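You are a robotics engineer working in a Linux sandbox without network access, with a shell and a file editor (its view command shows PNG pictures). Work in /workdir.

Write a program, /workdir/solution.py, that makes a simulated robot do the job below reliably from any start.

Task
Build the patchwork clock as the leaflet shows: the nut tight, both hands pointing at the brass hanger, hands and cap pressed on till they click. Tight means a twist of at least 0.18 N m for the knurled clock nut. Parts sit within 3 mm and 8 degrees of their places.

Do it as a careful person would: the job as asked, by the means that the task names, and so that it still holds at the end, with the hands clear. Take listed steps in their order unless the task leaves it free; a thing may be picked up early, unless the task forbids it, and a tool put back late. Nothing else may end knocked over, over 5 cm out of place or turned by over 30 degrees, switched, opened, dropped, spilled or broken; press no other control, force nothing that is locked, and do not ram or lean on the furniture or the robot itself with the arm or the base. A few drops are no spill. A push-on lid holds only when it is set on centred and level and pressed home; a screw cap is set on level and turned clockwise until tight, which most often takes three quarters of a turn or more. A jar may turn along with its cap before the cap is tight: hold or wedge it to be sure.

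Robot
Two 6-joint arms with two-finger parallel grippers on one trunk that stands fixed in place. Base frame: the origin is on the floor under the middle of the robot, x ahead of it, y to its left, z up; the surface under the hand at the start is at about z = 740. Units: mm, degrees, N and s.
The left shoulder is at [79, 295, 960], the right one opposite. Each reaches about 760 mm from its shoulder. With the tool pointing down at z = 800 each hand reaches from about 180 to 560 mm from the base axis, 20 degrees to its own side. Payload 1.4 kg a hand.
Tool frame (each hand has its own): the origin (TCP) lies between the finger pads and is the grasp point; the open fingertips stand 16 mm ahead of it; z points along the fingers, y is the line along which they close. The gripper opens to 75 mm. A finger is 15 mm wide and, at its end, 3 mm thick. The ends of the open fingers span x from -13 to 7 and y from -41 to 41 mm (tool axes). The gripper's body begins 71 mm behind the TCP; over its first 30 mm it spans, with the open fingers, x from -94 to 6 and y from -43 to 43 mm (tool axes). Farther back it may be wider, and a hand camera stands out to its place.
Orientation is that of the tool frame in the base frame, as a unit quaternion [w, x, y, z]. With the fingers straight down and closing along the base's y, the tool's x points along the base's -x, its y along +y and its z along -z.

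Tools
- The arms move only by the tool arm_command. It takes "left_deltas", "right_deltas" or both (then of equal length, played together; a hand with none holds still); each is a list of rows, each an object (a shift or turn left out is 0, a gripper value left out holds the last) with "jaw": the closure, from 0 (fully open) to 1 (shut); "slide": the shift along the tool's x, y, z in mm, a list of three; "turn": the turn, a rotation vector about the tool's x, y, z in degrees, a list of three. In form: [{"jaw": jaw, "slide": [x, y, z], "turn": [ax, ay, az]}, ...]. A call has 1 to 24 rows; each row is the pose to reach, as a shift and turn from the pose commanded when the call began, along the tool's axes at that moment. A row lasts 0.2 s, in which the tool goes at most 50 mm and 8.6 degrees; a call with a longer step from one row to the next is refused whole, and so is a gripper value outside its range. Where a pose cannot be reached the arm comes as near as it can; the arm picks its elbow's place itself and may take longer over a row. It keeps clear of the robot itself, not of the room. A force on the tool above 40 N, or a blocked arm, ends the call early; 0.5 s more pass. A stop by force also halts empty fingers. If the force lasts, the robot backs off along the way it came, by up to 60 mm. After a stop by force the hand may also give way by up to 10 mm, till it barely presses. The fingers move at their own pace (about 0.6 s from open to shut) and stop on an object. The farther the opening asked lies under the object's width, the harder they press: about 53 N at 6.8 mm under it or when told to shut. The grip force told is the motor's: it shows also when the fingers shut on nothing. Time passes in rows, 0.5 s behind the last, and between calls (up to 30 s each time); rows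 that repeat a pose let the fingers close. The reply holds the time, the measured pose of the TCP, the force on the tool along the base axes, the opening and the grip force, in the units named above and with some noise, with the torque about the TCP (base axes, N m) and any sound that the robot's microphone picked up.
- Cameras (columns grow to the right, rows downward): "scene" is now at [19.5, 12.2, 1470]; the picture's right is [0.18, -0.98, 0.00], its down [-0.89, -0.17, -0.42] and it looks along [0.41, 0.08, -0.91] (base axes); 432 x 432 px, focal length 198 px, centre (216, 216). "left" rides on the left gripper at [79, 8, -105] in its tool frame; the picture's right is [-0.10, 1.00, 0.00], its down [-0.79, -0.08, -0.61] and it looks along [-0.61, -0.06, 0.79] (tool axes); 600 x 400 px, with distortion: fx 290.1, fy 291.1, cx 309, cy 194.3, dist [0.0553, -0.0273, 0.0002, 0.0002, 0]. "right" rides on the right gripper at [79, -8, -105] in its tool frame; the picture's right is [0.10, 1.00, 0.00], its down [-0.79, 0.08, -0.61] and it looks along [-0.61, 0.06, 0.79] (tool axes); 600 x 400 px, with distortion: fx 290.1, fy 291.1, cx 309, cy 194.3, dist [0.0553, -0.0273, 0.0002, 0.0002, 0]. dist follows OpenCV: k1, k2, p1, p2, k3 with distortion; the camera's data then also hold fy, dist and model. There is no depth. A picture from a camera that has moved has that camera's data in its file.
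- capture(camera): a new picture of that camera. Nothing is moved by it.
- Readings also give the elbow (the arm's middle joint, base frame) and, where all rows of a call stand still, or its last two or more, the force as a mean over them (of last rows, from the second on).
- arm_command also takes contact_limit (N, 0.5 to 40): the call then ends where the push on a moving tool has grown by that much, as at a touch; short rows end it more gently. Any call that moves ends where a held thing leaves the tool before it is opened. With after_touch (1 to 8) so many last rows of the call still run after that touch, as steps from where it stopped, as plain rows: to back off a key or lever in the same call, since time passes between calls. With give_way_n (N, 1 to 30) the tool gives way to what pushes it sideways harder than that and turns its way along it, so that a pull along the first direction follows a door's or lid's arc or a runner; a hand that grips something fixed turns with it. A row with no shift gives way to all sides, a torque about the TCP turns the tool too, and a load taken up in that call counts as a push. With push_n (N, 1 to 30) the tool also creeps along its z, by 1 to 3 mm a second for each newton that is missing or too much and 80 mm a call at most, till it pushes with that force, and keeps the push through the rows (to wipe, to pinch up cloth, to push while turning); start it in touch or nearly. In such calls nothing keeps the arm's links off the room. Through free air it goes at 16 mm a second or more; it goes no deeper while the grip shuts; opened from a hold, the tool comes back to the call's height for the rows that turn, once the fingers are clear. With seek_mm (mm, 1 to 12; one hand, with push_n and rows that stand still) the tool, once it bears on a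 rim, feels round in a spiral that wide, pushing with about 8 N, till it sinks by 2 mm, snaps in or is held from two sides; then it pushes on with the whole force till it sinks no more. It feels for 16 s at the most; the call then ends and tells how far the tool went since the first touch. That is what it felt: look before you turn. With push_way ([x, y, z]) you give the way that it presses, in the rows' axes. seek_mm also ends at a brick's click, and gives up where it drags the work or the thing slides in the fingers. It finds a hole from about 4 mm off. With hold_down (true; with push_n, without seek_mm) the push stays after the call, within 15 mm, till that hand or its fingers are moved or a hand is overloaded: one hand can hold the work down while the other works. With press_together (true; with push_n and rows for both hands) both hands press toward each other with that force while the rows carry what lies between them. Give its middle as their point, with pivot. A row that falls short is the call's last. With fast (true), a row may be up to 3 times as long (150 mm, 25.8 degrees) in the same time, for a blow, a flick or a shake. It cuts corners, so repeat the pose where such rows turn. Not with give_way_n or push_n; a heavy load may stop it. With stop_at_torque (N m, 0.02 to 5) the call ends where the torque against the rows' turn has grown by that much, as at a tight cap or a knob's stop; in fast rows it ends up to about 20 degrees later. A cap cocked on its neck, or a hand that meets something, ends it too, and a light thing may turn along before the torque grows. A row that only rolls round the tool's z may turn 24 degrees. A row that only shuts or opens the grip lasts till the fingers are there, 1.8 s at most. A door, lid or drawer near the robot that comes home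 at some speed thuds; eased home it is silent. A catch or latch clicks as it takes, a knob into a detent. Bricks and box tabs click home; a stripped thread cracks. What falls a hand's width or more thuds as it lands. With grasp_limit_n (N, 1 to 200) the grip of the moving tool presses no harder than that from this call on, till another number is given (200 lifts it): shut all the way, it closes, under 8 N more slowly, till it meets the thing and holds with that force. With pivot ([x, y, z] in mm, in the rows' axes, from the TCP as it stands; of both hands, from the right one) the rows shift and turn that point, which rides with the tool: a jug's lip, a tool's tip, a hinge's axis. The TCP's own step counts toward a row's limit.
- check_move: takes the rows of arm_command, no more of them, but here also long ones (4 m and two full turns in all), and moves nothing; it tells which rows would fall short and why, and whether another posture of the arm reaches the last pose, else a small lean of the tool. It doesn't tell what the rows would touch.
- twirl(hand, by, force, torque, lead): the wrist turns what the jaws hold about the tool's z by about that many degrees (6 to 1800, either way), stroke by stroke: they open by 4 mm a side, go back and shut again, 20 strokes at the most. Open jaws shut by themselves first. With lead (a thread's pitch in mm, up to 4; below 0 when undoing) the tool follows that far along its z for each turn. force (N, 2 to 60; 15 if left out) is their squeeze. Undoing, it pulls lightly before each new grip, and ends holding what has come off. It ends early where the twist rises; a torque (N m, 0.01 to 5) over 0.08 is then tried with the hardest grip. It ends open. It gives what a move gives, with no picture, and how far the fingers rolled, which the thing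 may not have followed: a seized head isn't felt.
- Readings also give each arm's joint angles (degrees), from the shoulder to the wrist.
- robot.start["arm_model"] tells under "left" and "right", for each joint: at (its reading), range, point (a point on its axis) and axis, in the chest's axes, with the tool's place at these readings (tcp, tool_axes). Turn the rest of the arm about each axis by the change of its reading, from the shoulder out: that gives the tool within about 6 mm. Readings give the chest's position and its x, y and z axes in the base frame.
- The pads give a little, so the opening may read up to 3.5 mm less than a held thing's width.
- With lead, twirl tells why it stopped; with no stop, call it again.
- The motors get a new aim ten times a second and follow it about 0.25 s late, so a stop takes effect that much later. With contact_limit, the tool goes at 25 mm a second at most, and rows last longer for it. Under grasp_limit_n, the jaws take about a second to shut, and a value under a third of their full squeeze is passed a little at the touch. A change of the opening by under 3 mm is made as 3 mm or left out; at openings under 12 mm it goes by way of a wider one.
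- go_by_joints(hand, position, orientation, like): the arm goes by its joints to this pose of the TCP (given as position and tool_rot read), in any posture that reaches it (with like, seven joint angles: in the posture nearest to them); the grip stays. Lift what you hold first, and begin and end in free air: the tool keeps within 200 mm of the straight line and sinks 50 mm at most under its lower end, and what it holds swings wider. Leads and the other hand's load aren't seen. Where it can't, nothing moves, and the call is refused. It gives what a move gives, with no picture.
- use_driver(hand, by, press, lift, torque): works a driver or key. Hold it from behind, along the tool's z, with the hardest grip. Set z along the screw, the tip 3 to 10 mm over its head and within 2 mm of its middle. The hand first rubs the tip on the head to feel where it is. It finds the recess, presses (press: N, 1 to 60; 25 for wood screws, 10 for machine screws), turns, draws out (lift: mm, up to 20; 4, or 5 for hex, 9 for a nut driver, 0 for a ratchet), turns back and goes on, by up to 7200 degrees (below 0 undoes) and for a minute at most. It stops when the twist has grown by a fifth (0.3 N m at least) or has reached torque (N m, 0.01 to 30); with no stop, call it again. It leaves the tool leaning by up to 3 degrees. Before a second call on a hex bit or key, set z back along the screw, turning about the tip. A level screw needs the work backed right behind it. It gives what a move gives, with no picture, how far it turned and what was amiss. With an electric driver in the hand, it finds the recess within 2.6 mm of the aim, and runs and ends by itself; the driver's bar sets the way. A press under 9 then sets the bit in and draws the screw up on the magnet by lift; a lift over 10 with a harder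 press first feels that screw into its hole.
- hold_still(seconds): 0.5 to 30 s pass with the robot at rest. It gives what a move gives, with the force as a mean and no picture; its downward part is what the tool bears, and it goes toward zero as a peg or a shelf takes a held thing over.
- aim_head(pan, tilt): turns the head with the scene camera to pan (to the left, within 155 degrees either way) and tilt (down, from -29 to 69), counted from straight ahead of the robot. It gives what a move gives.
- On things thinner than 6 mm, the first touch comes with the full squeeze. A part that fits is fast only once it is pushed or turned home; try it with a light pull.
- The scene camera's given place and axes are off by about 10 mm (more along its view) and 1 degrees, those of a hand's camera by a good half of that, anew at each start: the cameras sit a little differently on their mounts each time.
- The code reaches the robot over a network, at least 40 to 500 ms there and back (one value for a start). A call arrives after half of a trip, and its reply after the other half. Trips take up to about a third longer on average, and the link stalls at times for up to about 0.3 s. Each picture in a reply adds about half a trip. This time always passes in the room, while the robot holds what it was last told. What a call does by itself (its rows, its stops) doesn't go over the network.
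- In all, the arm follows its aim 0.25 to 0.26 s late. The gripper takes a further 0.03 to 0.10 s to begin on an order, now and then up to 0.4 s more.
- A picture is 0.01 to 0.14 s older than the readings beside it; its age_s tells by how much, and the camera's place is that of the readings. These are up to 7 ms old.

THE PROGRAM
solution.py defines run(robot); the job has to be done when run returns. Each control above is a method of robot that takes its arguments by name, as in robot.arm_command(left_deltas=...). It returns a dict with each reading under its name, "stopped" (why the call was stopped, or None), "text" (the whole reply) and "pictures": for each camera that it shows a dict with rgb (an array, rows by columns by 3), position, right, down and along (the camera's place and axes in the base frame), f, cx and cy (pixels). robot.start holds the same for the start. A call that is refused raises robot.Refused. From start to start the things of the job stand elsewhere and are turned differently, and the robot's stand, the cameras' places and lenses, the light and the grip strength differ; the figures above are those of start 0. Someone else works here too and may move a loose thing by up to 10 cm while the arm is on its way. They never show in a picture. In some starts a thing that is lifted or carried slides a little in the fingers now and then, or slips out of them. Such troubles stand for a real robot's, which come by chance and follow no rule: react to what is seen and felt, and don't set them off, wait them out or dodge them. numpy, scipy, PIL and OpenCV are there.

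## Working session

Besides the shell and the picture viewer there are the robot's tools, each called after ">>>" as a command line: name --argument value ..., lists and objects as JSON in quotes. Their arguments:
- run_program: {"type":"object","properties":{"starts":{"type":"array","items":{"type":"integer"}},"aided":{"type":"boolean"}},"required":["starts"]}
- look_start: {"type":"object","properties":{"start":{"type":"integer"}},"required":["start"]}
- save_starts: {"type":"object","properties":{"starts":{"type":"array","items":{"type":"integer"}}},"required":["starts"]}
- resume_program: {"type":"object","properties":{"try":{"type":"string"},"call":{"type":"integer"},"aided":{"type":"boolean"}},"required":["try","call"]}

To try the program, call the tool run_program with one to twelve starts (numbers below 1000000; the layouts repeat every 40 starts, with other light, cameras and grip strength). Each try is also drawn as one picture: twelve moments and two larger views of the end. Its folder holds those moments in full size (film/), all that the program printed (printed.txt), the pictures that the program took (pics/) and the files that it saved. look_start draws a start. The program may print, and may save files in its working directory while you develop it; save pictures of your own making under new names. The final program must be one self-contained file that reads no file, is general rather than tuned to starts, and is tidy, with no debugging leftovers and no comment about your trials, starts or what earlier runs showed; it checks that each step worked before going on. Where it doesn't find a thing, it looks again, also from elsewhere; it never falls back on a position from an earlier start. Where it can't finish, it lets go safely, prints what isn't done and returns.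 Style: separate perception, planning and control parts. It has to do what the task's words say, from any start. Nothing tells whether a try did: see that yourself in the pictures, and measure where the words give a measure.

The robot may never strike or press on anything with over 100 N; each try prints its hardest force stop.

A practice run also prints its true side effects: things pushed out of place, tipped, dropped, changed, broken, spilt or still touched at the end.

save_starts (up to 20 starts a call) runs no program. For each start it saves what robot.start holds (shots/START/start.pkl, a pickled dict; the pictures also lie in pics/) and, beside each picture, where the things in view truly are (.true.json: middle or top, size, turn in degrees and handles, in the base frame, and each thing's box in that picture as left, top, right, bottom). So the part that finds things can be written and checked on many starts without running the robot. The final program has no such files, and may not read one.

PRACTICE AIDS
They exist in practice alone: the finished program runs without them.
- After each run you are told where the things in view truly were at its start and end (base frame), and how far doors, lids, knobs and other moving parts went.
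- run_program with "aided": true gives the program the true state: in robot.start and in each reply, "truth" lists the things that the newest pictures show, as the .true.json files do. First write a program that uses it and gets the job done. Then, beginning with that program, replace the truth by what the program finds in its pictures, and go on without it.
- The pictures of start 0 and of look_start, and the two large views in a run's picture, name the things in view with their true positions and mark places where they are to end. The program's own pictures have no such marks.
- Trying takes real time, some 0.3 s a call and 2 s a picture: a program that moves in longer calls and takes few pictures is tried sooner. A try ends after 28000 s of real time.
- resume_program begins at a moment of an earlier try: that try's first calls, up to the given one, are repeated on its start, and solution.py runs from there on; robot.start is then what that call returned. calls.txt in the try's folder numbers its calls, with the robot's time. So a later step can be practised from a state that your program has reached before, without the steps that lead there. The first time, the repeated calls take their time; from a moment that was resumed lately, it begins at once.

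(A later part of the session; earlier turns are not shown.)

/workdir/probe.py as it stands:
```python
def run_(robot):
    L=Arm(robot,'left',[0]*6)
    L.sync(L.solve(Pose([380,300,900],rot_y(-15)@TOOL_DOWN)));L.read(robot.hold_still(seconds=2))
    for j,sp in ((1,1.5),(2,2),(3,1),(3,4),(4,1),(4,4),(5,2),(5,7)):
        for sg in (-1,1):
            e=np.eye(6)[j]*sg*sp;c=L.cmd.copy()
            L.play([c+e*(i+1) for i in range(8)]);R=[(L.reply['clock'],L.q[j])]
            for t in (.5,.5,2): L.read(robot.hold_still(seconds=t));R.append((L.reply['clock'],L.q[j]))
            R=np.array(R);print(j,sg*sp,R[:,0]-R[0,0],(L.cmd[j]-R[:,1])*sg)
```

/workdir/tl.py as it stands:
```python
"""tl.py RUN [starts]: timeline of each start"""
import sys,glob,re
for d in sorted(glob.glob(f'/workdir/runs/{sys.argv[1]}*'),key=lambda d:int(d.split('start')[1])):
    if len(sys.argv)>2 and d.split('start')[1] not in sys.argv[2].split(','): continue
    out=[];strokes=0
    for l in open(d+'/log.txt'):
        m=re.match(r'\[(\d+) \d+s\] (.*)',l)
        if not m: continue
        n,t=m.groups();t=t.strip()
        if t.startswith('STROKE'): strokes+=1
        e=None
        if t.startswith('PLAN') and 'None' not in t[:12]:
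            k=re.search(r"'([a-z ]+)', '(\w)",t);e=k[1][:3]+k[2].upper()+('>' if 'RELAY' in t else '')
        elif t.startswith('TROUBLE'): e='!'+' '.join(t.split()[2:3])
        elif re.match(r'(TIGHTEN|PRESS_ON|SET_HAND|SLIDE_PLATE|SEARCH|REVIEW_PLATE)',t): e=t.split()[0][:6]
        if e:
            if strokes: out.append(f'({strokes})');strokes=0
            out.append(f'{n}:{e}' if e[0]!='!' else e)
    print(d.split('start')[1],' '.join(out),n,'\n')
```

```bash
cd /workdir && cat src/c_perception.py | sed -n 330,640p
```

```text
    uv = view.project(plate(np.array([points @ seat.R.T for seat in PETAL_SEATS])))
    seen = view.inside(uv) & ~view.covered(view.hidden([plate(PLATE_DISC)]), uv)
    return ((2 * sample(view.likeness("brass"), uv) - 1) * seen).mean(1)


def nearest_hour(plate, yaw):
    """A plate's pose, turned by whole hours to point as nearly as it can in a given direction."""
    return plate @ level_pose([0, 0, 0], 30 * round(wrap(yaw - plate.yaw) / 30))


def plate_in_views(views, expected, built):
    """The plate near its expected pose, turned as the hanger shows or else as expected; None if it is not there."""
    fits = [(view, fit) for view in views for fit in [find_plate(view, expected.p, 130, built)] if fit]
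    if not fits:
        return None
    plate = nearest_hour(max(fits, key=lambda sighting: sighting[1].points)[1].pose, expected.yaw)
    votes = sum(hanger_votes(view, nearest_hour(fit.pose, plate.yaw)) for view, fit in fits) + 0.5 * np.eye(12)[0]
    return plate @ Pose(R=PETAL_SEATS[votes.argmax()].R)


def fit_fingers(views, nominal):
    """The camera's pose on the tool, from where the two fingers show in its pictures."""
    a, b = FINGER_EDGES[:-1], FINGER_EDGES[1:]
    counts = np.array([5, 5, 16, 4, 4, 8, 5, 8])
    points = np.vstack([np.linspace(p, q, 2 * n + 1)[1::2] for p, q, n in zip(a, b, counts)])
    along = np.repeat(b - a, counts, axis=0)
    blacks = [view.likeness("black") for view in views]

    def outline(view, mount):
        to_camera = mount.inverse()
        uv, ahead = (np.vstack([view.lens(to_camera(f)) for f in finger_points(p, view.opening)])
                     for p in (points, points + 0.01 * along))
        tangent = (ahead - uv) / np.linalg.norm(ahead - uv, axis=1, keepdims=True)
        return uv, np.c_[tangent[:, 1], -tangent[:, 0]] * np.repeat([1, -1], len(points))[:, None]

    def contrast(mount):
        total = 0.0
        for view, black in zip(views, soft):
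            uv, normals = outline(view, mount)
            total += (sample(black, (uv - 3 * normals)[None]) - sample(black, (uv + 3 * normals)[None])).sum()
        return total

    soft = [cv2.GaussianBlur(black, (0, 0), 2.5) for black in blacks]
    grid = np.arange(-15, 16, 3.0)
    mount = max((nominal.shifted([x, y, z]) for x in grid for y in grid for z in grid), key=contrast)
    spread = np.array([6, 6, 6, 0.5, 0.5, 0.5])
    for reach in (7, 3, 2):
        matches = []
        for view, black in zip(views, blacks):
            uv, normals = outline(view, mount)
            shift, clear = find_edges(view, black, uv, normals, reach)
            matches.append((uv + normals * shift[:, None], normals * clear[:, None]))

        def misfit(x):
            trial = nominal.nudged(x[:6])
            errors = [((outline(view, trial)[0] - edges) * normals).sum(1) + x[6] * normals.any(1)
                      for view, (edges, normals) in zip(views, matches)]
            return np.r_[np.concatenate(errors), 0.5 * x[:6] / spread, x[6]]
        found = least_squares(misfit, np.r_[nominal.step_to(mount), 0], loss="cauchy", f_scale=reach / 5)
        mount = nominal.nudged(found.x[:6])
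    return mount


def blobs(mask, least):
    """The pixels (column, row) of each connected patch of at least so many."""
    count, labels, stats, _ = cv2.connectedComponentsWithStats(mask.astype(np.uint8))
    for label in range(1, count):
        left, top, width, height, area = stats[label]
        if area >= least:
            yield np.argwhere(labels[top:top + height, left:left + width] == label)[:, ::-1] + [left, top]


def patch_pose(view, kind, pixels, height):
    """The level pose in which a part lying at this height best explains a patch of pixels."""
    spots = view.on_plane(pixels, height + (1.5 if kind.colour == "black" else kind.height / 2))[:, :2]
    middle = spots.mean(0)
    if kind.is_round:
        return [level_pose([*middle, height], 0)]
    axis = np.linalg.eigh(np.cov((spots - middle).T))[1][:, 1]
    if kind.is_petal:
        return [level_pose([*(middle - 3.8 * rot_z(yaw)[:2, 0]), height], yaw)
                for yaw in bearing(axis) + np.array([0, 180, 30, 210, -30, 150])]
    poses = []
    for way in (axis, -axis):
        end = ((spots - middle) @ way).min()
        poses.append(level_pose([*(middle + way * (end + 10)), height], bearing(way)))
    return poses


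class Patch:
    """Connected pixels of one colour, cut out of a picture together with their surroundings."""

    BORDER = 40

    def __init__(self, view, pixels, hidden):
        self.view, self.middle, self.area = view, pixels.mean(0), len(pixels)
        self.corner = np.maximum(pixels.min(0) - self.BORDER, 0)
        (left, top), (right, bottom) = self.corner, pixels.max(0) + self.BORDER
        self.open = ~hidden[top:bottom, left:right]
        self.mask = np.zeros_like(self.open)
        self.mask[pixels[:, 1] - top, pixels[:, 0] - left] = True

    def overlap(self, solids):
        """Intersection over union of the patch and the outline of some solids."""
        model = fill_hulls([self.view.project(solid) - self.corner for solid in solids], self.mask.shape) > 0
        model &= self.open
        return np.count_nonzero(model & self.mask) / np.count_nonzero(model | self.mask)

    def share_of(self, kind, spot):
        """The patch's size over that of a part lying level at a spot."""
        return self.area / max(self.view.mask(kind.at(Pose(spot - UP * kind.height / 2))).sum(), 1)


def colour_mask(view, kind):
    mask = (view.likeness(kind.colour) > 0.5).astype(np.uint8)
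    return (cv2.morphologyEx(mask, cv2.MORPH_CLOSE, np.ones((5, 5))) if kind.is_petal else mask) > 0


def find_parts(view, kind, height, wanted, behind=()):
    """Every fit of this kind of part lying level at the given height, at places that wanted(point) accepts."""
    hidden = view.hidden(behind)
    if kind is MEDALLION:
        candidates = (view.hsv[..., 2] < 0.75 * cv2.blur(view.hsv[..., 2], (15, 15))) & ~hidden
    else:
        candidates = colour_mask(view, kind) & ~hidden
    features_at = part_features(view, kind, hidden)
    fits = []
    for pixels in blobs(candidates, 4 if kind is MEDALLION else 12):
        spot = view.on_plane(pixels.mean(0), height + kind.height)[0]
        if not wanted(spot):
            continue
        if kind is MEDALLION:
            start = level_pose(spot - UP * kind.height, 0)
            hole = view.mask([start(cylinder(kind.hole, kind.height, kind.height))]).sum()
            if not 0.25 * hole < len(pixels) < 2.0 * hole:
                continue
        else:
            patch = Patch(view, pixels, hidden)
            if not 0.3 < patch.share_of(kind, spot) < 2.5:
                continue
            start = max(patch_pose(view, kind, pixels, height), key=lambda pose: patch.overlap(kind.at(pose)))
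        spread = [10, 10, kind.depth_spread, 0.3, 0.3, 0.1 if kind.is_round else 30]
        fit = fit_outlines(view, features_at, start, spread, (8, 4, 2, 2) if kind.is_petal else (5, 3, 2))
        if kind is not MEDALLION and patch.overlap(kind.at(fit.pose)) < 0.5:
            continue
        if fit.agreement > (0.7 if kind is MEDALLION else 0.45) and fit.visible > 0.45 and abs(fit.pose.p[2] - height) < 5:
            fits.append(fit)
    return fits


def crossing(patches):
    """The point nearest to the rays through some patches, and by how far it misses the farthest."""
    rays = [patch.view.rays(patch.middle)[0] for patch in patches]
    across = np.array([np.eye(3) - np.outer(ray, ray) / (ray @ ray) for ray in rays])
    origins = np.array([patch.view.camera.p for patch in patches])
    point = np.linalg.solve(across.sum(0) + 1e-6 * np.eye(3), np.einsum("nij,nj->i", across, origins))
    return point, np.linalg.norm(np.einsum("nij,nj->ni", across, point - origins), axis=1).max()


def fit_patches(kind, patches, point):
    """The pose, at any tilt, in which a part near a point best explains its patches, and how well it does."""
    def score(pose):
        solids = kind.at(pose)
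        sunk = max(TABLE_HEIGHT - 2 - min(solid[:, 2].min() for solid in solids), 0)
        return np.mean([patch.overlap(solids) for patch in patches]) - 0.01 * sunk - 0.0003 * pose.tilt

    def improved(pose):
        for size in (4.0, 2.0, 1.0, 0.5):
            steps = np.vstack([np.eye(6), -np.eye(6)]) * [size, size, size, 3 * size, 3 * size, 3 * size]
            for _ in range(10):
                trial = max([pose] + [pose.nudged(step) for step in steps], key=score)
                if trial is pose:
                    break
                pose = trial
        return pose

    tilts = [np.eye(3)] + [from_rotvec(tilt * rot_z(way)[:, 0]) for tilt in (20, 40, 60, 85) for way in range(0, 360, 45)]
    turns = [tilt @ rot_z(yaw) for tilt in tilts for yaw in range(0, 360, 360 if kind.is_round else 20)]
    starts = sorted((Pose(point - R @ kind.middle, R) for R in turns), key=score)
    views = [patch.view for patch in patches]
    fits = [fit_in_views(views, kind, improved(start)) for start in starts[-8:]]
    return max((((agreement + score(pose)) / 2, pose) for agreement, pose in fits), key=lambda fit: fit[0])


def fit_in_views(views, kind, pose):
    """Refines a pose by the part's outlines in several pictures; also gives how well they agree with it."""
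    camera_noise = np.diag(np.square([1.5, 1.5, 1.5, 1, 1, 1]))
    for spread in ([5, 5, 5, 12, 12, 12], [3, 3, 3, 6, 6, 6]):
        fits = [fit_part(view, kind, pose, spread, (), (6, 4, 2)) for view in views]
        fits = [fit for fit in fits if fit.visible > 0.5]
        weights = [fit.agreement ** 4 * np.linalg.inv(np.linalg.inv(fit.information + 1e-4 * np.eye(6)) + camera_noise)
                   for fit in fits]
        pull = sum((weight @ pose.step_to(fit.pose) for weight, fit in zip(weights, fits)), np.zeros(6))
        pose = pose.nudged(np.linalg.solve(sum(weights) + 0.002 * np.eye(6), pull))
    return sum(fit.agreement for fit in fits) / (len(fits) + 0.3), pose


def shows_slot(view, kind, pose):
    """From 1 to -1: whether the picture shows the dark slot in the underside of a petal, where it should."""
    facing = pose.R[:, 2] @ (pose.p - view.camera.p) / np.linalg.norm(pose.p - view.camera.p)
    uv = view.project(pose([[[x, y, 0] for x in range(-3, 12, 2)] for y in np.arange(-8, 8.1, 1)]))
    if not kind.is_petal or facing < 0.3 or not view.inside(uv).all() or view.covered(view.hidden(), uv).any():
        return 0.0
    across = np.percentile(sample(view.hsv[..., 2], uv), 70, axis=1)
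    return float(2 * ramp(1 - across[4:-4].min() / min(across[:4].max(), across[-4:].max()), 0.33, 0.2) - 1)


def right_side_up(views, kind, pose, likely_up):
    """A pose or its overturned twin: as a petal's slot tells, or else the one that is nearer to what is likely."""
    twin = kind.overturned(pose)
    votes = sum(shows_slot(view, kind, pose) - shows_slot(view, kind, twin) for view in views)
    return pose if votes + 0.5 * pose.R[:, 2] @ likely_up > 0 else twin


def find_strays(views, kind, known):
    """Poses, the likeliest first, of parts that lie anyhow, from pictures of one place taken from several sides.

    known: the solids of things that look alike but are accounted for.
    """
    patches = []
    for view in views:
        hidden = view.hidden(known)
        patches.append([Patch(view, pixels, hidden) for pixels in blobs(colour_mask(view, kind) & ~hidden, 12)])
    found, tried = [], []
    for these, those in itertools.combinations(patches, 2):
        for pair in itertools.product(these, those):
            point, miss = crossing(pair)
            if (miss > 6 or not TABLE_HEIGHT - 8 < point[2] < FACE_HEIGHT + 60
                    or any(np.linalg.norm(point - other) < 12 for other in tried)
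                    or not all(0.25 < patch.share_of(kind, point) < 2.2 for patch in pair)):
                continue
            tried.append(point)
            nearest = [min(some, key=lambda p: np.linalg.norm(p.view.project(point) - p.middle))
                       for some in patches if some]
            found.append(fit_patches(kind, [p for p in nearest if p in pair or crossing([*pair, p])[1] < 9], point))
    poses = []
    for score, pose in sorted(found, key=lambda f: -f[0]):
        if score > 0.55 and all(np.linalg.norm(pose(kind.middle) - other(kind.middle)) > 12 for other in poses):
            poses.append(pose)
    return poses


def gather_sightings(views, kinds, plate, behind):
    """Kinds and poses of the parts that the pictures show on the table, the surest first."""
    groups = []
    for view in views:
        def wanted(point):
            return (np.linalg.norm(point - view.camera.p) < 620 and point[0] < 850 and abs(point[1]) < 720
                    and flat_distance(point, plate.p) > PLATE_RADIUS - 10)
        for kind in kinds:
            for fit in find_parts(view, kind, TABLE_HEIGHT, wanted, behind):
                weight = (fit.agreement * fit.visible) ** 2 * 300 / np.linalg.norm(fit.pose.p - view.camera.p)
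                group = next((g for g in groups if g[0] is kind and flat_distance(g[1][0][1].p, fit.pose.p) < 18), None)
                if group is None:
                    groups.append((kind, [(weight, fit.pose)]))
                else:
                    group[1].append((weight, fit.pose))
    groups.sort(key=lambda group: -sum(weight for weight, _ in group[1]))
    best = [(kind, max(seen, key=lambda s: s[0])[1]) for kind, seen in groups]
    return [(kind, level_pose([*pose.p[:2], TABLE_HEIGHT], pose.yaw)) for kind, pose in best]


def calibrate(arms, sightings):
    """Each arm's joint offsets and the plate's pose, from (arm, view, fit) sightings of the level plate.

    Also gives the sightings that agree with these; the others date from before or after the plate was moved.
    """
    def terms_of(arm, view, fit):
        lever = np.eye(6)
        lever[:3, 3:] = np.radians(np.cross(np.eye(3), fit.pose.p - view.camera.p).T)
        arm_noise = np.diag(np.square([0.6, 0.6, 0.6, 0.12, 0.12, 0.12]))
        noise = np.linalg.inv(fit.information + 1e-3 * np.eye(6)) * 4 + lever @ arm_noise @ lever.T
        return arm, view.reading, view.tool.inverse() @ fit.pose, np.linalg.inv(np.linalg.cholesky(noise))

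    def misses(x, terms):
        level, offsets = level_pose([x[0], x[1], FACE_HEIGHT], x[2]), dict(zip(arms, x[3:].reshape(-1, 6)))
        return [level.step_to(arm.kin.forward(reading + offsets[arm]) @ seen) for arm, reading, seen, _ in terms]

    def misfit(x):
        return np.concatenate([term[3] @ miss for term, miss in zip(terms, misses(x, terms))] + [x[3:] / 2.0])

    x = np.zeros(3 + 6 * len(arms))
    while sightings:
        terms = [terms_of(*sighting) for sighting in sightings]
        x[:3] = np.r_[np.median([fit.pose.p[:2] for _, _, fit in sightings], axis=0), sightings[0][2].pose.yaw]
        x = least_squares(misfit, x, loss="soft_l1", f_scale=2).x
        off = np.linalg.norm(np.array(misses(x, terms))[:, :2], axis=1)
        if off.max() < 7:
            break
        sightings = [sighting for sighting, miss in zip(sightings, off) if miss < max(7, 0.8 * off.max())]
    return x[3:].reshape(-1, 6), level_pose([x[0], x[1], FACE_HEIGHT], x[2]), sightings
```

```bash
cd /workdir && python tl.py 036
```

```text
0 73:redL (4) 111:redR> 134:redL (2) 168:yelL (3) 199:yelR> 224:yelR !sight_plate 251:REVIEW 260:SEARCH 268:yelR !sight_plate 295:REVIEW 304:SEARCH 313:yelR> 334:yelL (3) 365:greR (3) 397:greL> 421:greL (23) 493:bluR> 516:bluL (4) 549:bluL> 571:bluL (13) 621:purL (2) 651:purL (4) 682:pinL (6) 721:pinL (4) 756:REVIEW 763:SLIDE_ 774:REVIEW 780:medL 822:nutL 855:TIGHTE !twist !grip_on_shaft 999:REVIEW 1005:TIGHTE !twist 1020:houL (24) !pass_step 1132:REVIEW 1140:SEARCH 1150:houL (1) 1201:minR> 1228:minL (25) !pass_step 1330:REVIEW 1338:SEARCH 1346:minL (10) 1410:SET_HA 1425:capR> 1454:capL 1512 

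1 75:redL (1) 101:redR (1) 127:yelR !sight_plate 160:REVIEW 169:SEARCH 177:yelR (3) 209:yelL> 233:yelL (10) 277:greR (3) 307:greR> 327:greR (4) 357:bluL (4) 391:bluR (2) 421:purR (24) !find_rib 495:REVIEW 501:SEARCH 507:purR> 527:purL (3) 558:purL> 578:purL (2) 606:pinL (3) 633:pinR> 654:pinR (4) 691:REVIEW 697:SLIDE_ 707:REVIEW 715:medL 750:nutL 787:TIGHTE !grip_on_shaft 924:REVIEW 930:TIGHTE !twist 946:houR (24) !pass_step 1033:REVIEW 1042:SEARCH 1049:houR (1) 1096:minR 1144:PRESS_ !poise 1159:REVIEW 1167:PRESS_ !poise 1182:REVIEW 1190:PRESS_ !poise 1205:REVIEW 1213:PRESS_ !poise 1228:REVIEW 1236:PRESS_ !poise 1251:REVIEW 1259:PRESS_ !poise 1274:REVIEW 1282:PRESS_ !poise 1297:REVIEW 1305:PRESS_ !poise 1330 

2 73:redR (1) 101:redL (3) 133:yelL (5) 167:yelR (3) 200:greL (11) 255:greL> 276:greR (3) 308:bluR (24) !find_rib 384:REVIEW 392:SEARCH 399:bluL (24) !find_rib 479:REVIEW 485:SEARCH 492:bluL (24) !find_rib 575:REVIEW 581:SEARCH 588:bluR !pick 603:REVIEW 611:SEARCH 618:bluL> !poise 638:REVIEW 644:SEARCH 651:bluR (13) 704:bluL> 733:bluR (10) 779:purL (24) !find_rib 863:REVIEW 870:SEARCH 877:purL (5) 913:purR> !poise 932:REVIEW 942:SEARCH !travel 946:REVIEW !travel 946:REVIEW !travel 946:REVIEW !travel 946:REVIEW !travel 946:REVIEW !travel 946:REVIEW !travel 946:REVIEW !travel 946:REVIEW !travel 946:REVIEW !travel 946:REVIEW !travel 946:REVIEW !travel 946:REVIEW !travel 946:REVIEW !travel 946:REVIEW !travel !travel !travel !travel !travel 946 

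3 72:SLIDE_ 86:REVIEW 93:redL (1) 118:redR> 141:redL (2) 174:yelL (3) 202:yelR> 227:yelL (2) 257:greL (6) 295:greR> 317:greL (2) 349:bluR> 371:bluL (4) 404:bluL (18) 465:purL (2) 492:purL (3) 523:pinL> 544:pinL (4) 574:pinR> 601:pinL (3) 637:REVIEW 644:SLIDE_ 655:REVIEW 662:medL 696:nutL (1) 739:TIGHTE !twist 865:houR> 894:houL (5) 959:PRESS_ 980:SET_HA 993:SET_HA 1007:SET_HA 1020:SET_HA 1032:SET_HA 1045:SET_HA 1065 

4 72:redL (1) 100:redL> 123:redL (4) 155:yelL (9) !sight_plate 206:REVIEW 214:SEARCH 221:yelL (24) !find_rib 277:REVIEW 284:SEARCH 292:yelL (1) 321:yelR (5) !sight_plate 368:REVIEW 378:SEARCH 385:yelL (24) !find_rib 462:REVIEW 469:SEARCH 477:yelR (8) 521:greR (5) 558:greL !sight_part 562:greL (3) 591:bluL> 613:bluR (5) 651:bluR> 672:bluR> 694:bluL (24) !find_rib 780:REVIEW 787:SEARCH 795:bluL !sight_part 800:SEARCH 809:bluL (4) 842:purL (1) 867:purL> !sight_part 871:SEARCH 880:purL> !sight_part 886:SEARCH 895:purR> 916:purL !sight_part 921:SEARCH 929:purL !sight_part 934:SEARCH 942:purL (2) 976:pinL (24) !find_rib 1055:REVIEW 1062:SEARCH 1069:pinL (24) !find_rib 1152:REVIEW 1159:SEARCH 1166:pinL (6) 1209:pinR (24) !find_rib 1292:REVIEW 1300:SEARCH 1308:pinL> 1334:pinL (5) 1376:REVIEW 1382:medL (5) 1429:nutL 1465:TIGHTE !twist 1598:houR> 1625:houL 1701 

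5 73:redL (2) 102:redR (2) 130:yelR (4) 162:yelL> 191:yelR (2) 223:greR (4) 253:greL (2) 288:bluL (4) 327:bluR> 357:bluR (4) 390:purR (2) 418:purL> 441:purL (8) 481:pinL (24) !find_rib 558:REVIEW 565:SEARCH 572:pinR (24) !find_rib 651:REVIEW 660:SEARCH 669:purR> !sight_part 671:SEARCH 679:SEARCH 688:pinR (4) 726:pinL (24) !find_rib 810:REVIEW 817:SEARCH 825:pinL> 850:pinL (24) !find_rib 925:REVIEW 931:SEARCH 939:pinL (3) 970:REVIEW 976:SLIDE_ 991:REVIEW 1000:medL (3) 1044:nutL (3) 1099:TIGHTE !twist !twist 1235:houR> 1263:houL (13) !fit_on_shaft 1372:REVIEW 1378:SEARCH 1385:houL (27) !pass_step 1501:REVIEW 1507:SEARCH 1514:houL !pick 1520:houL (24) !pass_step 1606:REVIEW 1613:SEARCH 1620:houL 1701 

6 74:redL !poise 95:REVIEW 102:SEARCH 110:redL (1) 138:redR> !sight_part 143:redR> 163:redL (1) 193:yelL (2) 222:yelR> 251:yelR (3) 279:greL (2) 313:greL (1) 338:bluR (2) 368:bluL (2) 399:purL (5) 433:purL (3) 468:pinL (3) 497:pinR> 523:pinL (2) 558:REVIEW 564:SLIDE_ 578:REVIEW 585:medL 619:nutL 652:TIGHTE !grip_on_shaft 771:REVIEW 777:TIGHTE !twist 795:houR> 824:houL (21) !sight_plate 945:REVIEW 952:SEARCH 961:houL (27) !pass_step 1063:REVIEW 1070:SEARCH 1079:houL (5) 1152:PRESS_ 1171:minR> 1200:minL (24) !pass_step 1287:REVIEW 1295:SEARCH 1303:minR> 1329:minL (2) 1377:capR> 1412:capL 1480 

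8 148:redR (2) 174:redL (24) !find_rib 257:REVIEW 264:SEARCH 271:redL (1) 298:yelL (3) 329:yelL (2) 362:greL (2) 394:greL> 417:greL (21) 481:bluL (3) 511:bluL> 535:bluL (2) 565:purL (1) 590:purL (2) 620:pinL (24) !find_rib 699:REVIEW 706:SEARCH 714:pinR> 742:pinL (4) 777:pinL (24) !find_rib 856:REVIEW 863:SEARCH 870:pinL> !sight_part 872:pinL> !sight_part 875:pinL> !poise 894:REVIEW 901:SEARCH 908:pinL> !sight_part 910:pinL> 931:pinL (2) 959:REVIEW 965:SLIDE_ 979:REVIEW 986:medL 1020:nutL 1053:TIGHTE !twist 1184:houR> 1222:houL (24) !pass_step 1315:REVIEW 1322:SEARCH 1330:houL (26) !pass_step 1427:REVIEW 1434:SEARCH 1442:houL (26) !pass_step 1541:REVIEW 1548:SEARCH 1558:houL (10) 1624:minR> 1651:minL 1701 

9 73:redR (1) 103:redL> 127:redL (1) 151:yelR !pick 157:yelR !sight_part 159:yelR (2) 185:yelL> 208:yelL (4) 240:greL (2) 267:greR> 297:greR (2) 327:bluL (5) 370:bluR> 400:bluR (5) 433:purL (4) 467:purR (3) 502:pinR (3) 532:pinL> 558:pinL (24) !find_rib 636:REVIEW 644:SEARCH 652:pinL (11) 701:REVIEW 710:SLIDE_ 722:REVIEW 729:medL (2) 775:nutL (8) 827:TIGHTE !grip_on_shaft 947:REVIEW 954:TIGHTE !twist 980:houR (1) 1024:PRESS_ 1054:minR !poise 1076:REVIEW 1087:SEARCH 1095:minR !line 1102:REVIEW 1112:minR !step 1129:REVIEW 1139:SEARCH 1147:minR !line 1154:REVIEW 1163:minR (26) !measure 1274:REVIEW 1282:SEARCH 1290:minR 1323:capR> 1356:capL !poise 1378:REVIEW 1385:SEARCH 1393:capR> 1414:SEARCH 1420:capL !poise 1442:REVIEW 1449:SEARCH 1457:capL !poise 1479:REVIEW 1486:SEARCH 1494:capL !poise 1516:REVIEW 1522:SEARCH 1530:capL !poise 1552:REVIEW 1559:SEARCH 1567:capL !poise 1601:REVIEW 1607:SEARCH 1615:capL !poise 1646 

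10 75:redR 76:redL> 99:redL (24) !find_rib 180:REVIEW 186:SEARCH 194:redL (13) 243:redR> 269:redR (4) 300:yelL (8) 341:yelL> 365:yelL 389:greR (3) 424:greR> 444:greR (4) 476:bluR (4) 510:bluL (17) 570:purL (5) 604:purR> 626:purL (3) 664:pinR (22) 742:pinL> 767:pinL !sight_part 770:SEARCH 776:pinL (13) 830:REVIEW 836:SLIDE_ 848:REVIEW 855:medL 893:nutL 926:TIGHTE !twist 1058:houR> 1094:houL (35) !pass_step 1233:REVIEW 1240:SEARCH 1248:houL (24) !pass_step 1356:REVIEW 1362:SEARCH 1370:houL (25) !pass_step 1467:REVIEW 1473:SEARCH 1482:houL (24) !pass_step 1574:REVIEW 1581:SEARCH 1590:houL (24) !pass_step 1684:REVIEW 1691:SEARCH 1700:houL 1701 

12 73:redR> 95:redL (2) 126:redL> 146:redL (1) 170:yelL (6) !sight_plate 218:REVIEW 225:SEARCH 232:yelL> 252:yelL (6) !sight_plate 295:REVIEW 302:SEARCH 309:yelL (5) 344:yelR> 370:yelL (4) 406:greL !sight_part 409:SEARCH 419:greL !travel 440:REVIEW 446:SEARCH 452:greL> 470:SEARCH 476:greL (2) 506:greL (3) 535:bluL (6) 576:bluL> 603:bluL (5) 637:purL (12) 685:purL 686:purL> 705:purL (3) 733:pinL !sight_part 736:SEARCH 742:pinL (6) 777:pinR> 806:pinL (4) 843:REVIEW 849:medL (4) 896:nutL (1) 937:TIGHTE !twist 1060:houR> 1089:houL (9) 1174:PRESS_ !press_on 1192:REVIEW 1198:SET_HA !set_hand 1210:REVIEW 1217:SET_HA !set_hand 1232:REVIEW 1239:SET_HA !set_hand 1252:REVIEW 1259:SET_HA !set_hand 1272:REVIEW 1279:SET_HA !set_hand 1292:REVIEW 1299:minR> 1325:minL 1377:capL !poise 1396:REVIEW 1403:SEARCH 1412:capL !poise 1434:REVIEW 1442:SEARCH 1451:capL !poise 1473:REVIEW 1481:SEARCH 1490:capL !poise 1512:REVIEW 1519:SEARCH 1527:capL !poise 1549:REVIEW 1556:SEARCH 1565:capL !poise 1587:REVIEW 1594:SEARCH 1603:capL !poise 1625:REVIEW 1632:SEARCH 1641:capL !poise 1663:REVIEW 1669:SEARCH 1677:capL !poise 1701 

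15 73:SLIDE_ 90:REVIEW 97:redR (1) 125:redL> 154:redL (1) 180:bluR> 202:yelL (3) !carry 238:REVIEW 245:SEARCH !carry 254:REVIEW 263:SEARCH !carry 272:REVIEW 282:SEARCH !carry 291:REVIEW 301:SEARCH !carry 310:REVIEW 320:SEARCH !carry 329:REVIEW 339:SEARCH !carry 348:REVIEW 358:SEARCH !carry 367:REVIEW 377:SEARCH !carry 386:REVIEW 395:SEARCH !carry 403:REVIEW 413:SEARCH !carry 422:REVIEW 432:SEARCH !carry 441:REVIEW 451:SEARCH !carry 460:REVIEW 470:SEARCH !carry 479:REVIEW 489:SEARCH !carry 498:REVIEW 508:SEARCH !carry 525 
```

```bash
cd /workdir && grep -l "seek_mm" main*.py probe.py runs/*/calls.txt runs/*/log.txt 2>/dev/null | head; python ent.py 036 20 "petal" 12 | head -120
```

```text
== 0 421 green petal left lean 20 q [-20,38,10,28,14,-44]
    438   3.9  -1.4  23.5 r  0.3  0.4 -0.2 T  3.9 -0.1   24 y-0 t1
    441   5.0  -0.9   5.9 r  0.2 -0.3  0.6 T  5.3  0.4    6 y-0 t1 >  0.6 -1.9 p1.2
    443  -1.4  -0.1   5.2 r -0.1  0.4 -0.7 T -1.0  1.3    6 y-0 t1 > -1.4  1.4 p1.3
    445  -0.0   0.0   5.3 r  0.2  0.0 -0.4 T -0.1  0.9    5 y-0 t1 > -1.2 -1.6 p1.6
    447   0.6  -0.0   5.2 r  0.2 -0.1 -0.4 T  1.3  1.3    5 y-0 t1 > -0.8 -1.9 p1.9
    449   0.4  -0.1   5.1 r  0.1 -0.0 -0.3 T  0.4  1.7    5 y-0 t1 > -1.0 -1.7 p2.3
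    451   0.2  -0.2   5.1 r  0.1 -0.1 -0.4 T -0.1  0.9    5 y-0 t1 > -1.2 -1.6 p2.6
    453  -0.0  -0.1   5.1 r -0.1 -0.1 -0.3 T -0.1  0.9    5 y-0 t1 > -1.2 -1.6 p2.6
    455  -0.2  -0.2   5.1 r  0.1 -0.0 -0.6 T -0.1  0.9    5 y-0 t1 > -1.4 -1.4 p2.6
    457  -0.3  -0.2   5.1 r -0.0 -0.1 -0.6 T -0.1  0.9    5 y-0 t1 > -1.6 -1.2 p2.6
    485  -0.4  -0.4   4.9 r -0.3 -0.3 -1.0 T -0.1  0.9    5 y-0 t1 > -1.8 -0.9 p2.6
    487   0.2  -0.4   2.7 r  0.4 -0.8 -2.4 T -0.0  0.1    3 y-2 t2
== 1 421 purple petal right lean 30 q [46,31,24,26,-28,70]
    434   1.1  -3.2  24.9 r -1.0  0.7  0.7 T  0.6 -3.7   25 y-0 t2
    437   3.9  -0.2   6.0 r -0.2 -0.3 -0.2 T  3.7 -1.1    6 y-1 t1 >  0.9  1.8 p1.2
    439  -1.2   0.7   5.3 r  0.6  1.0  0.3 T -2.1 -0.6    6 y-1 t1 > -2.0 -0.1 p1.3
    441  -0.9   0.4   5.1 r  0.7  0.7  0.3 T -2.1 -0.6    5 y-1 t1 > -2.0 -0.1 p1.8
    443  -0.7   0.4   5.0 r  1.0  0.5  0.4 T -0.8 -1.0    5 y-1 t1 > -2.0  0.1 p2.2
    445  -0.5   0.5   4.9 r  1.3  0.3  0.6 T -0.8 -1.0    5 y-0 t1 > -2.0  0.4 p2.6
    447  -0.3   0.5   4.9 r  1.5  0.2  0.7 T -0.8 -1.0    5 y-0 t1 > -1.9  0.7 p2.6
    449  -0.2   0.4   5.0 r  1.7  0.1  0.8 T -0.8 -1.0    5 y-0 t1 > -1.8  0.9 p2.6
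    451  -0.1   0.4   5.1 r  2.0 -0.3  1.2 T -0.3 -1.9    5 y-0 t1 > -1.8  0.9 p2.6
    453  -0.1   0.3   5.2 r  2.1 -0.4  1.6 T -0.8 -1.0    5 y-0 t1 > -1.8  0.9 p2.6
    483  -1.5  -0.2   5.6 r  4.0 -1.6  2.8 T -1.9 -1.8    6 y 2 t3 > -2.0  0.4 p2.6
    TROUBLE in find_rib the purple petal does not go o
== 2 308 blue petal right lean 15 q [52,39,6,36,-13,56]
    322   2.7   1.3  22.9 r -2.4  0.5  0.3 T  3.4  3.0   21 y-0 t2
    325   0.7   2.7  13.2 r  0.9  0.5  0.1 T  1.3  3.9   12 y-0 t1 >  0.0  0.0 p1.2
    327   0.4   2.3  13.2 r  1.1  0.2  0.1 T  0.4  2.8   12 y-0 t1 >  0.0  0.0 p1.2
    329   0.4   1.7  13.5 r  1.1  0.1  0.1 T  0.4  2.8   12 y-0 t1 >  0.0  0.0 p1.2
    331   0.5   1.0  13.8 r  0.8  0.1  0.4 T  0.5  1.8   12 y-0 t1 >  0.0  0.0 p1.2
    333   0.4   0.7  13.8 r  0.7  0.1  0.4 T  0.5  1.8   12 y-0 t1 >  1.7 -1.1 p1.2
    335   0.4   0.5  13.8 r  0.7  0.0  0.3 T  0.5  1.8   12 y-0 t1 >  1.5 -1.3 p1.2
    337   0.2   0.6  13.6 r  1.2 -0.1  0.4 T  0.5  1.8   12 y-0 t2 >  1.8 -0.8 p1.2
    339   0.1   0.1  13.8 r  1.1 -0.2  0.6 T  1.5  1.9   12 y-0 t2 >  1.7 -1.1 p1.2
    341  -0.0  -0.1  14.0 r  1.5 -0.4  0.7 T  1.5  0.9   12 y-0 t2 > -1.8  0.9 p1.2
    371   0.1   0.6  13.9 r  1.0 -0.3  0.2 T  1.5  1.9   12 y-0 t2 >  1.9 -0.6 p1.2
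    TROUBLE in find_rib the blue petal does not go ont
== 2 399 blue petal left lean 20 q [-34,18,42,12,9,-27]
    417   0.9  -0.9  23.7 r  0.2  0.3 -0.4 T  0.7 -0.3   24 y 0 t2
    420   3.6   0.6   6.0 r  0.7 -0.3  0.2 T  2.6  1.9    6 y 0 t2 > -0.2  2.0 p1.2
    422  -1.4  -1.4   5.2 r -0.0  0.1 -0.7 T -2.3 -0.5    6 y-1 t1 >  1.3 -1.5 p1.3
    424  -0.9  -0.2   5.1 r  0.1 -0.1 -0.6 T -1.4  0.6    5 y-1 t1 >  0.6 -1.9 p1.7
    426   0.5  -0.3   5.0 r  0.4  0.0 -0.4 T -0.4  0.7    5 y-1 t2 >  1.5  1.3 p1.9
    428   0.4  -0.3   5.0 r  0.4  0.1 -0.3 T -0.4  0.7    5 y-1 t2 >  1.5  1.3 p2.3
    430   0.2  -0.3   5.1 r  0.1 -0.2 -0.6 T  0.6  0.7    5 y-1 t1 >  1.7  1.1 p2.6
    432  -0.1  -0.3   5.0 r  0.2 -0.2 -0.7 T  0.6  0.7    5 y-1 t1 >  1.9  0.6 p2.6
    434  -0.3  -0.3   5.1 r -0.1 -0.4 -0.7 T -0.4  0.7    5 y-1 t1 >  2.0  0.3 p2.6
    436  -0.4  -0.3   5.1 r -0.0 -0.4 -0.8 T -0.4  0.7    5 y-1 t1 >  1.5 -1.3 p2.6
    466  -0.3  -0.2   5.2 r  0.1 -0.7 -1.1 T -0.4  0.7    5 y-1 t1 >  2.0  0.3 p2.6
    TROUBLE in find_rib the blue petal does not go ont
== 2 492 blue petal left lean 20 q [-34,17,43,12,10,-28]
    513   3.4   1.5  23.3 r  1.1  0.2 -0.1 T  3.5  1.9   23 y 0 t2
    516   4.2  -0.9   6.0 r  0.3 -0.2  0.7 T  4.7  0.0    6 y 0 t2 >  0.3  2.0 p1.2
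    518  -1.2   0.1   5.3 r  0.0 -0.4 -0.5 T -0.4  0.7    5 y-1 t1 >  0.6 -1.9 p1.3
    520   0.3  -0.1   5.2 r  0.2 -0.4 -0.3 T  0.6  0.7    5 y 0 t1 >  1.7  1.1 p1.6
    522   0.4   0.0   5.3 r  0.2 -0.5 -0.2 T  0.6  0.7    5 y 0 t1 >  1.5  1.3 p1.9
    524   0.2  -0.1   5.2 r -0.0 -0.7 -0.4 T  0.6  0.7    5 y 0 t1 >  1.7  1.1 p2.2
    526  -0.1  -0.1   5.2 r  0.1 -0.8 -0.5 T  0.6  0.7    5 y-1 t1 >  1.8  0.8 p2.6
    528  -0.3  -0.1   5.2 r -0.1 -0.9 -0.6 T  0.6  0.7    5 y-1 t1 >  2.0  0.3 p2.6
    530  -0.4  -0.1   5.2 r -0.0 -0.9 -0.8 T -0.4  0.7    5 y-1 t1 >  1.5 -1.3 p2.6
    532  -0.4  -0.1   5.2 r -0.1 -0.9 -0.7 T -0.4  0.7    5 y-1 t1 >  2.0  0.3 p2.6
    562   0.0  -0.1   5.4 r  0.1 -1.7 -1.0 T  0.6  0.7    5 y-1 t2 >  2.0  0.3 p2.6
    TROUBLE in find_rib the blue petal does not go ont
== 2 779 purple petal left lean 15 q [-49,26,29,20,5,-18]
    801   4.6  -2.4  25.0 r -1.1  0.9  0.5 T  4.4 -2.3   25 y 1 t3
    804   7.0  -4.3   6.1 r -1.5 -0.1  0.4 T  6.8 -4.4    6 y-0 t2 > -1.8 -0.9 p1.2
    806   4.3  -2.5   5.9 r -1.3 -0.3  1.7 T  3.6 -2.8    6 y 1 t2 > -1.8 -0.9 p2.2
    808  -0.9   0.6   5.3 r -0.8  0.2  2.7 T -2.0  0.8    5 y 2 t1 >  2.0  0.0 p2.4
    810  -0.6  -0.0   5.1 r -0.6  0.6  2.3 T -1.5 -0.0    5 y 2 t1 >  1.9  0.6 p2.6
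    812   0.1   0.0   5.0 r -0.5  1.1  2.5 T -0.2 -0.4    5 y 1 t2 >  2.0 -0.3 p2.6
    814   0.5   0.1   4.9 r -0.4  1.5  2.7 T  0.1 -0.4    5 y 2 t2 >  0.6 -1.9 p2.6
    816   0.5   0.0   4.9 r -0.3  1.7  2.8 T  0.1 -0.4    5 y 2 t2 >  0.3 -2.0 p2.6
    818   0.3  -0.1   5.0 r -0.5  1.8  2.8 T  0.1 -0.4    5 y 2 t2 >  0.3 -2.0 p2.6
    820   0.1  -0.1   5.1 r -0.3  1.8  3.0 T  0.1 -0.4    5 y 2 t2 >  1.9 -0.6 p2.6
    850  -0.1  -0.5   5.5 r -1.6  5.2  5.6 T  0.4 -0.3    6 y 6 t6 >  0.1 -2.0 p2.6
    TROUBLE in find_rib the purple petal does not go o
== 4 385 yellow petal left lean 35 q [-42,33,20,49,33,-111]
    400   0.8  -0.1  24.6 r  0.3  0.2 -0.3 T  0.8  0.4   25 y 0 t2
    403   3.8  -0.8   6.6 r  0.6 -0.5  0.3 T  4.3 -0.3    6 y 0 t2 >  1.3 -1.5 p1.2
    405  -0.4   0.3   6.2 r  0.6  0.3  0.7 T -0.2  0.0    6 y 0 t2 >  0.6  1.9 p1.4
    407   0.5  -2.4   6.2 r  0.4  0.1  0.9 T  0.6 -1.8    6 y 1 t2 > -1.0 -1.7 p1.4
    409  -0.3  -0.3   5.6 r  0.7  0.3  0.6 T -0.2  0.0    5 y 1 t2 > -1.8 -0.9 p1.7
    411   0.1  -0.0   5.8 r  0.3  0.2 -0.2 T -0.5  0.9    5 y 0 t2 > -1.4 -1.4 p2.0
    413   0.3   0.1   5.9 r -0.1  0.2 -0.8 T  0.1  1.1    6 y-1 t2 > -1.0 -1.7 p2.3
    415   0.3   0.1   5.9 r -0.3  0.2 -0.9 T  0.1  1.1    6 y-1 t2 > -1.0 -1.7 p2.6
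    417   0.2   0.1   5.9 r -0.3  0.2 -0.9 T  0.5  0.2    6 y-1 t2 > -1.0 -1.7 p2.6
    419   0.1   0.2   6.0 r -0.4  0.3 -1.5 T -0.8  0.7    6 y-2 t1 > -1.2 -1.6 p2.6
    449   0.1  -0.3   5.8 r -1.1  1.2 -5.8 T -0.1  0.9    5 y-6 t1 > -1.2 -1.6 p2.6
    TROUBLE in find_rib the yellow petal does not go o
== 4 694 blue petal left lean 20 q [-29,24,32,17,12,-37]
    718   4.3  -0.0  23.6 r  0.9 -0.1 -0.4 T  4.3 -0.8   23 y-1 t1
    721   5.2  -3.1   6.9 r -0.1 -0.1 -0.6 T  5.7 -4.1    6 y-1 t0 > -1.0 -1.7 p1.2
    723   2.7  -1.7   7.0 r -0.9 -0.8 -0.8 T  2.9 -2.5    6 y-1 t1 >  0.0  0.0 p1.2
    725   1.8  -1.4   7.1 r -1.2 -1.1 -0.7 T  1.9 -2.3    6 y-1 t1 >  0.0  0.0 p1.2
    727   1.6  -1.4   7.1 r -1.2 -1.2 -0.8 T  1.9 -2.3    6 y-1 t1 >  0.0  0.0 p1.2
    729   1.3  -1.3   7.1 r -1.4 -1.2 -0.8 T  1.9 -2.3    6 y-2 t1 >  0.0  0.0 p1.2
    731   1.2  -1.3   7.1 r -1.3 -1.2 -0.9 T  1.0 -2.2    6 y-2 t1 >  0.0  0.0 p1.2
    733   1.1  -1.2   7.1 r -1.3 -1.2 -0.9 T  1.0 -2.2    6 y-2 t1 >  0.0  0.0 p1.2
    735   1.0  -1.2   7.1 r -1.3 -1.2 -0.9 T  1.0 -2.2    6 y-2 t1 >  0.0  0.0 p1.2
    737   1.0  -1.2   7.1 r -1.3 -1.2 -0.9 T  1.0 -2.2    6 y-2 t1 >  0.0  0.0 p1.2
    767   0.9  -1.4   7.2 r -1.5 -1.8 -1.1 T  1.0 -2.2    6 y-2 t2 >  0.0  0.0 p1.2
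    TROUBLE in find_rib the blue petal does not go ont
== 4 976 pink petal left lean 30 q [-22,28,30,5,-14,25]
    993   7.2  -2.9  24.2 r  0.3 -0.7  0.9 T  7.9 -1.1   26 y 1 t3
    996   4.7   0.9   4.8 r  0.3  0.5  0.1 T  5.5  2.2    6 y-0 t3 > -1.4 -1.4 p1.2
    998   4.5   0.8   4.8 r  0.4  0.4  0.2 T  5.5  2.2    6 y-0 t3 > -1.4 -1.4 p2.2
    1000  -2.4  -1.0   4.6 r  0.8  0.9 -1.0 T -1.4  0.2    6 y-1 t3 >  0.9  1.8 p2.1
    1002  -2.1  -1.1   4.5 r  0.6  0.7 -0.4 T -1.4  0.2    6 y-1 t3 >  0.6  1.9 p2.6
    1004  -1.5  -1.0   4.5 r  0.5  0.9 -0.6 T -0.8  0.9    6 y-1 t3 >  0.3  2.0 p2.6
    1006  -0.9  -0.9   4.6 r  0.3  1.2 -0.9 T  0.6  1.1    6 y-1 t3 >  0.3  2.0 p2.6
    1008  -0.5  -0.8   4.6 r  0.0  1.0 -0.4 T  0.6  1.1    6 y-1 t3 >  0.1  2.0 p2.6
    1010  -0.3  -0.6   4.6 r -0.6  1.2 -0.1 T -0.1  1.7    6 y-1 t3 > -0.2  2.0 p2.6
    1012  -0.0  -0.7   4.6 r -0.3  1.4 -0.7 T  0.0  1.0    6 y-1 t3 > -0.5  1.9 p2.6
    1042   0.3  -0.5   5.2 r -0.4  3.1 -1.4 T  1.4  1.1    6 y-1 t3 > -1.0  1.7 p2.6
    TROUBLE in find_rib the pink petal does not go ont
== 4 1069 pink petal left lean 30 q [-22,27,31,4,-13,24]
    1090   2.6   0.6  21.6 r  0.3  0.2 -0.7 T  3.4  3.4   23 y 1 t3
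    1093   5.8   0.1   4.5 r  0.3  0.6 -0.2 T  6.2  3.6    6 y 1 t3 > -1.8 -0.9 p1.2
```

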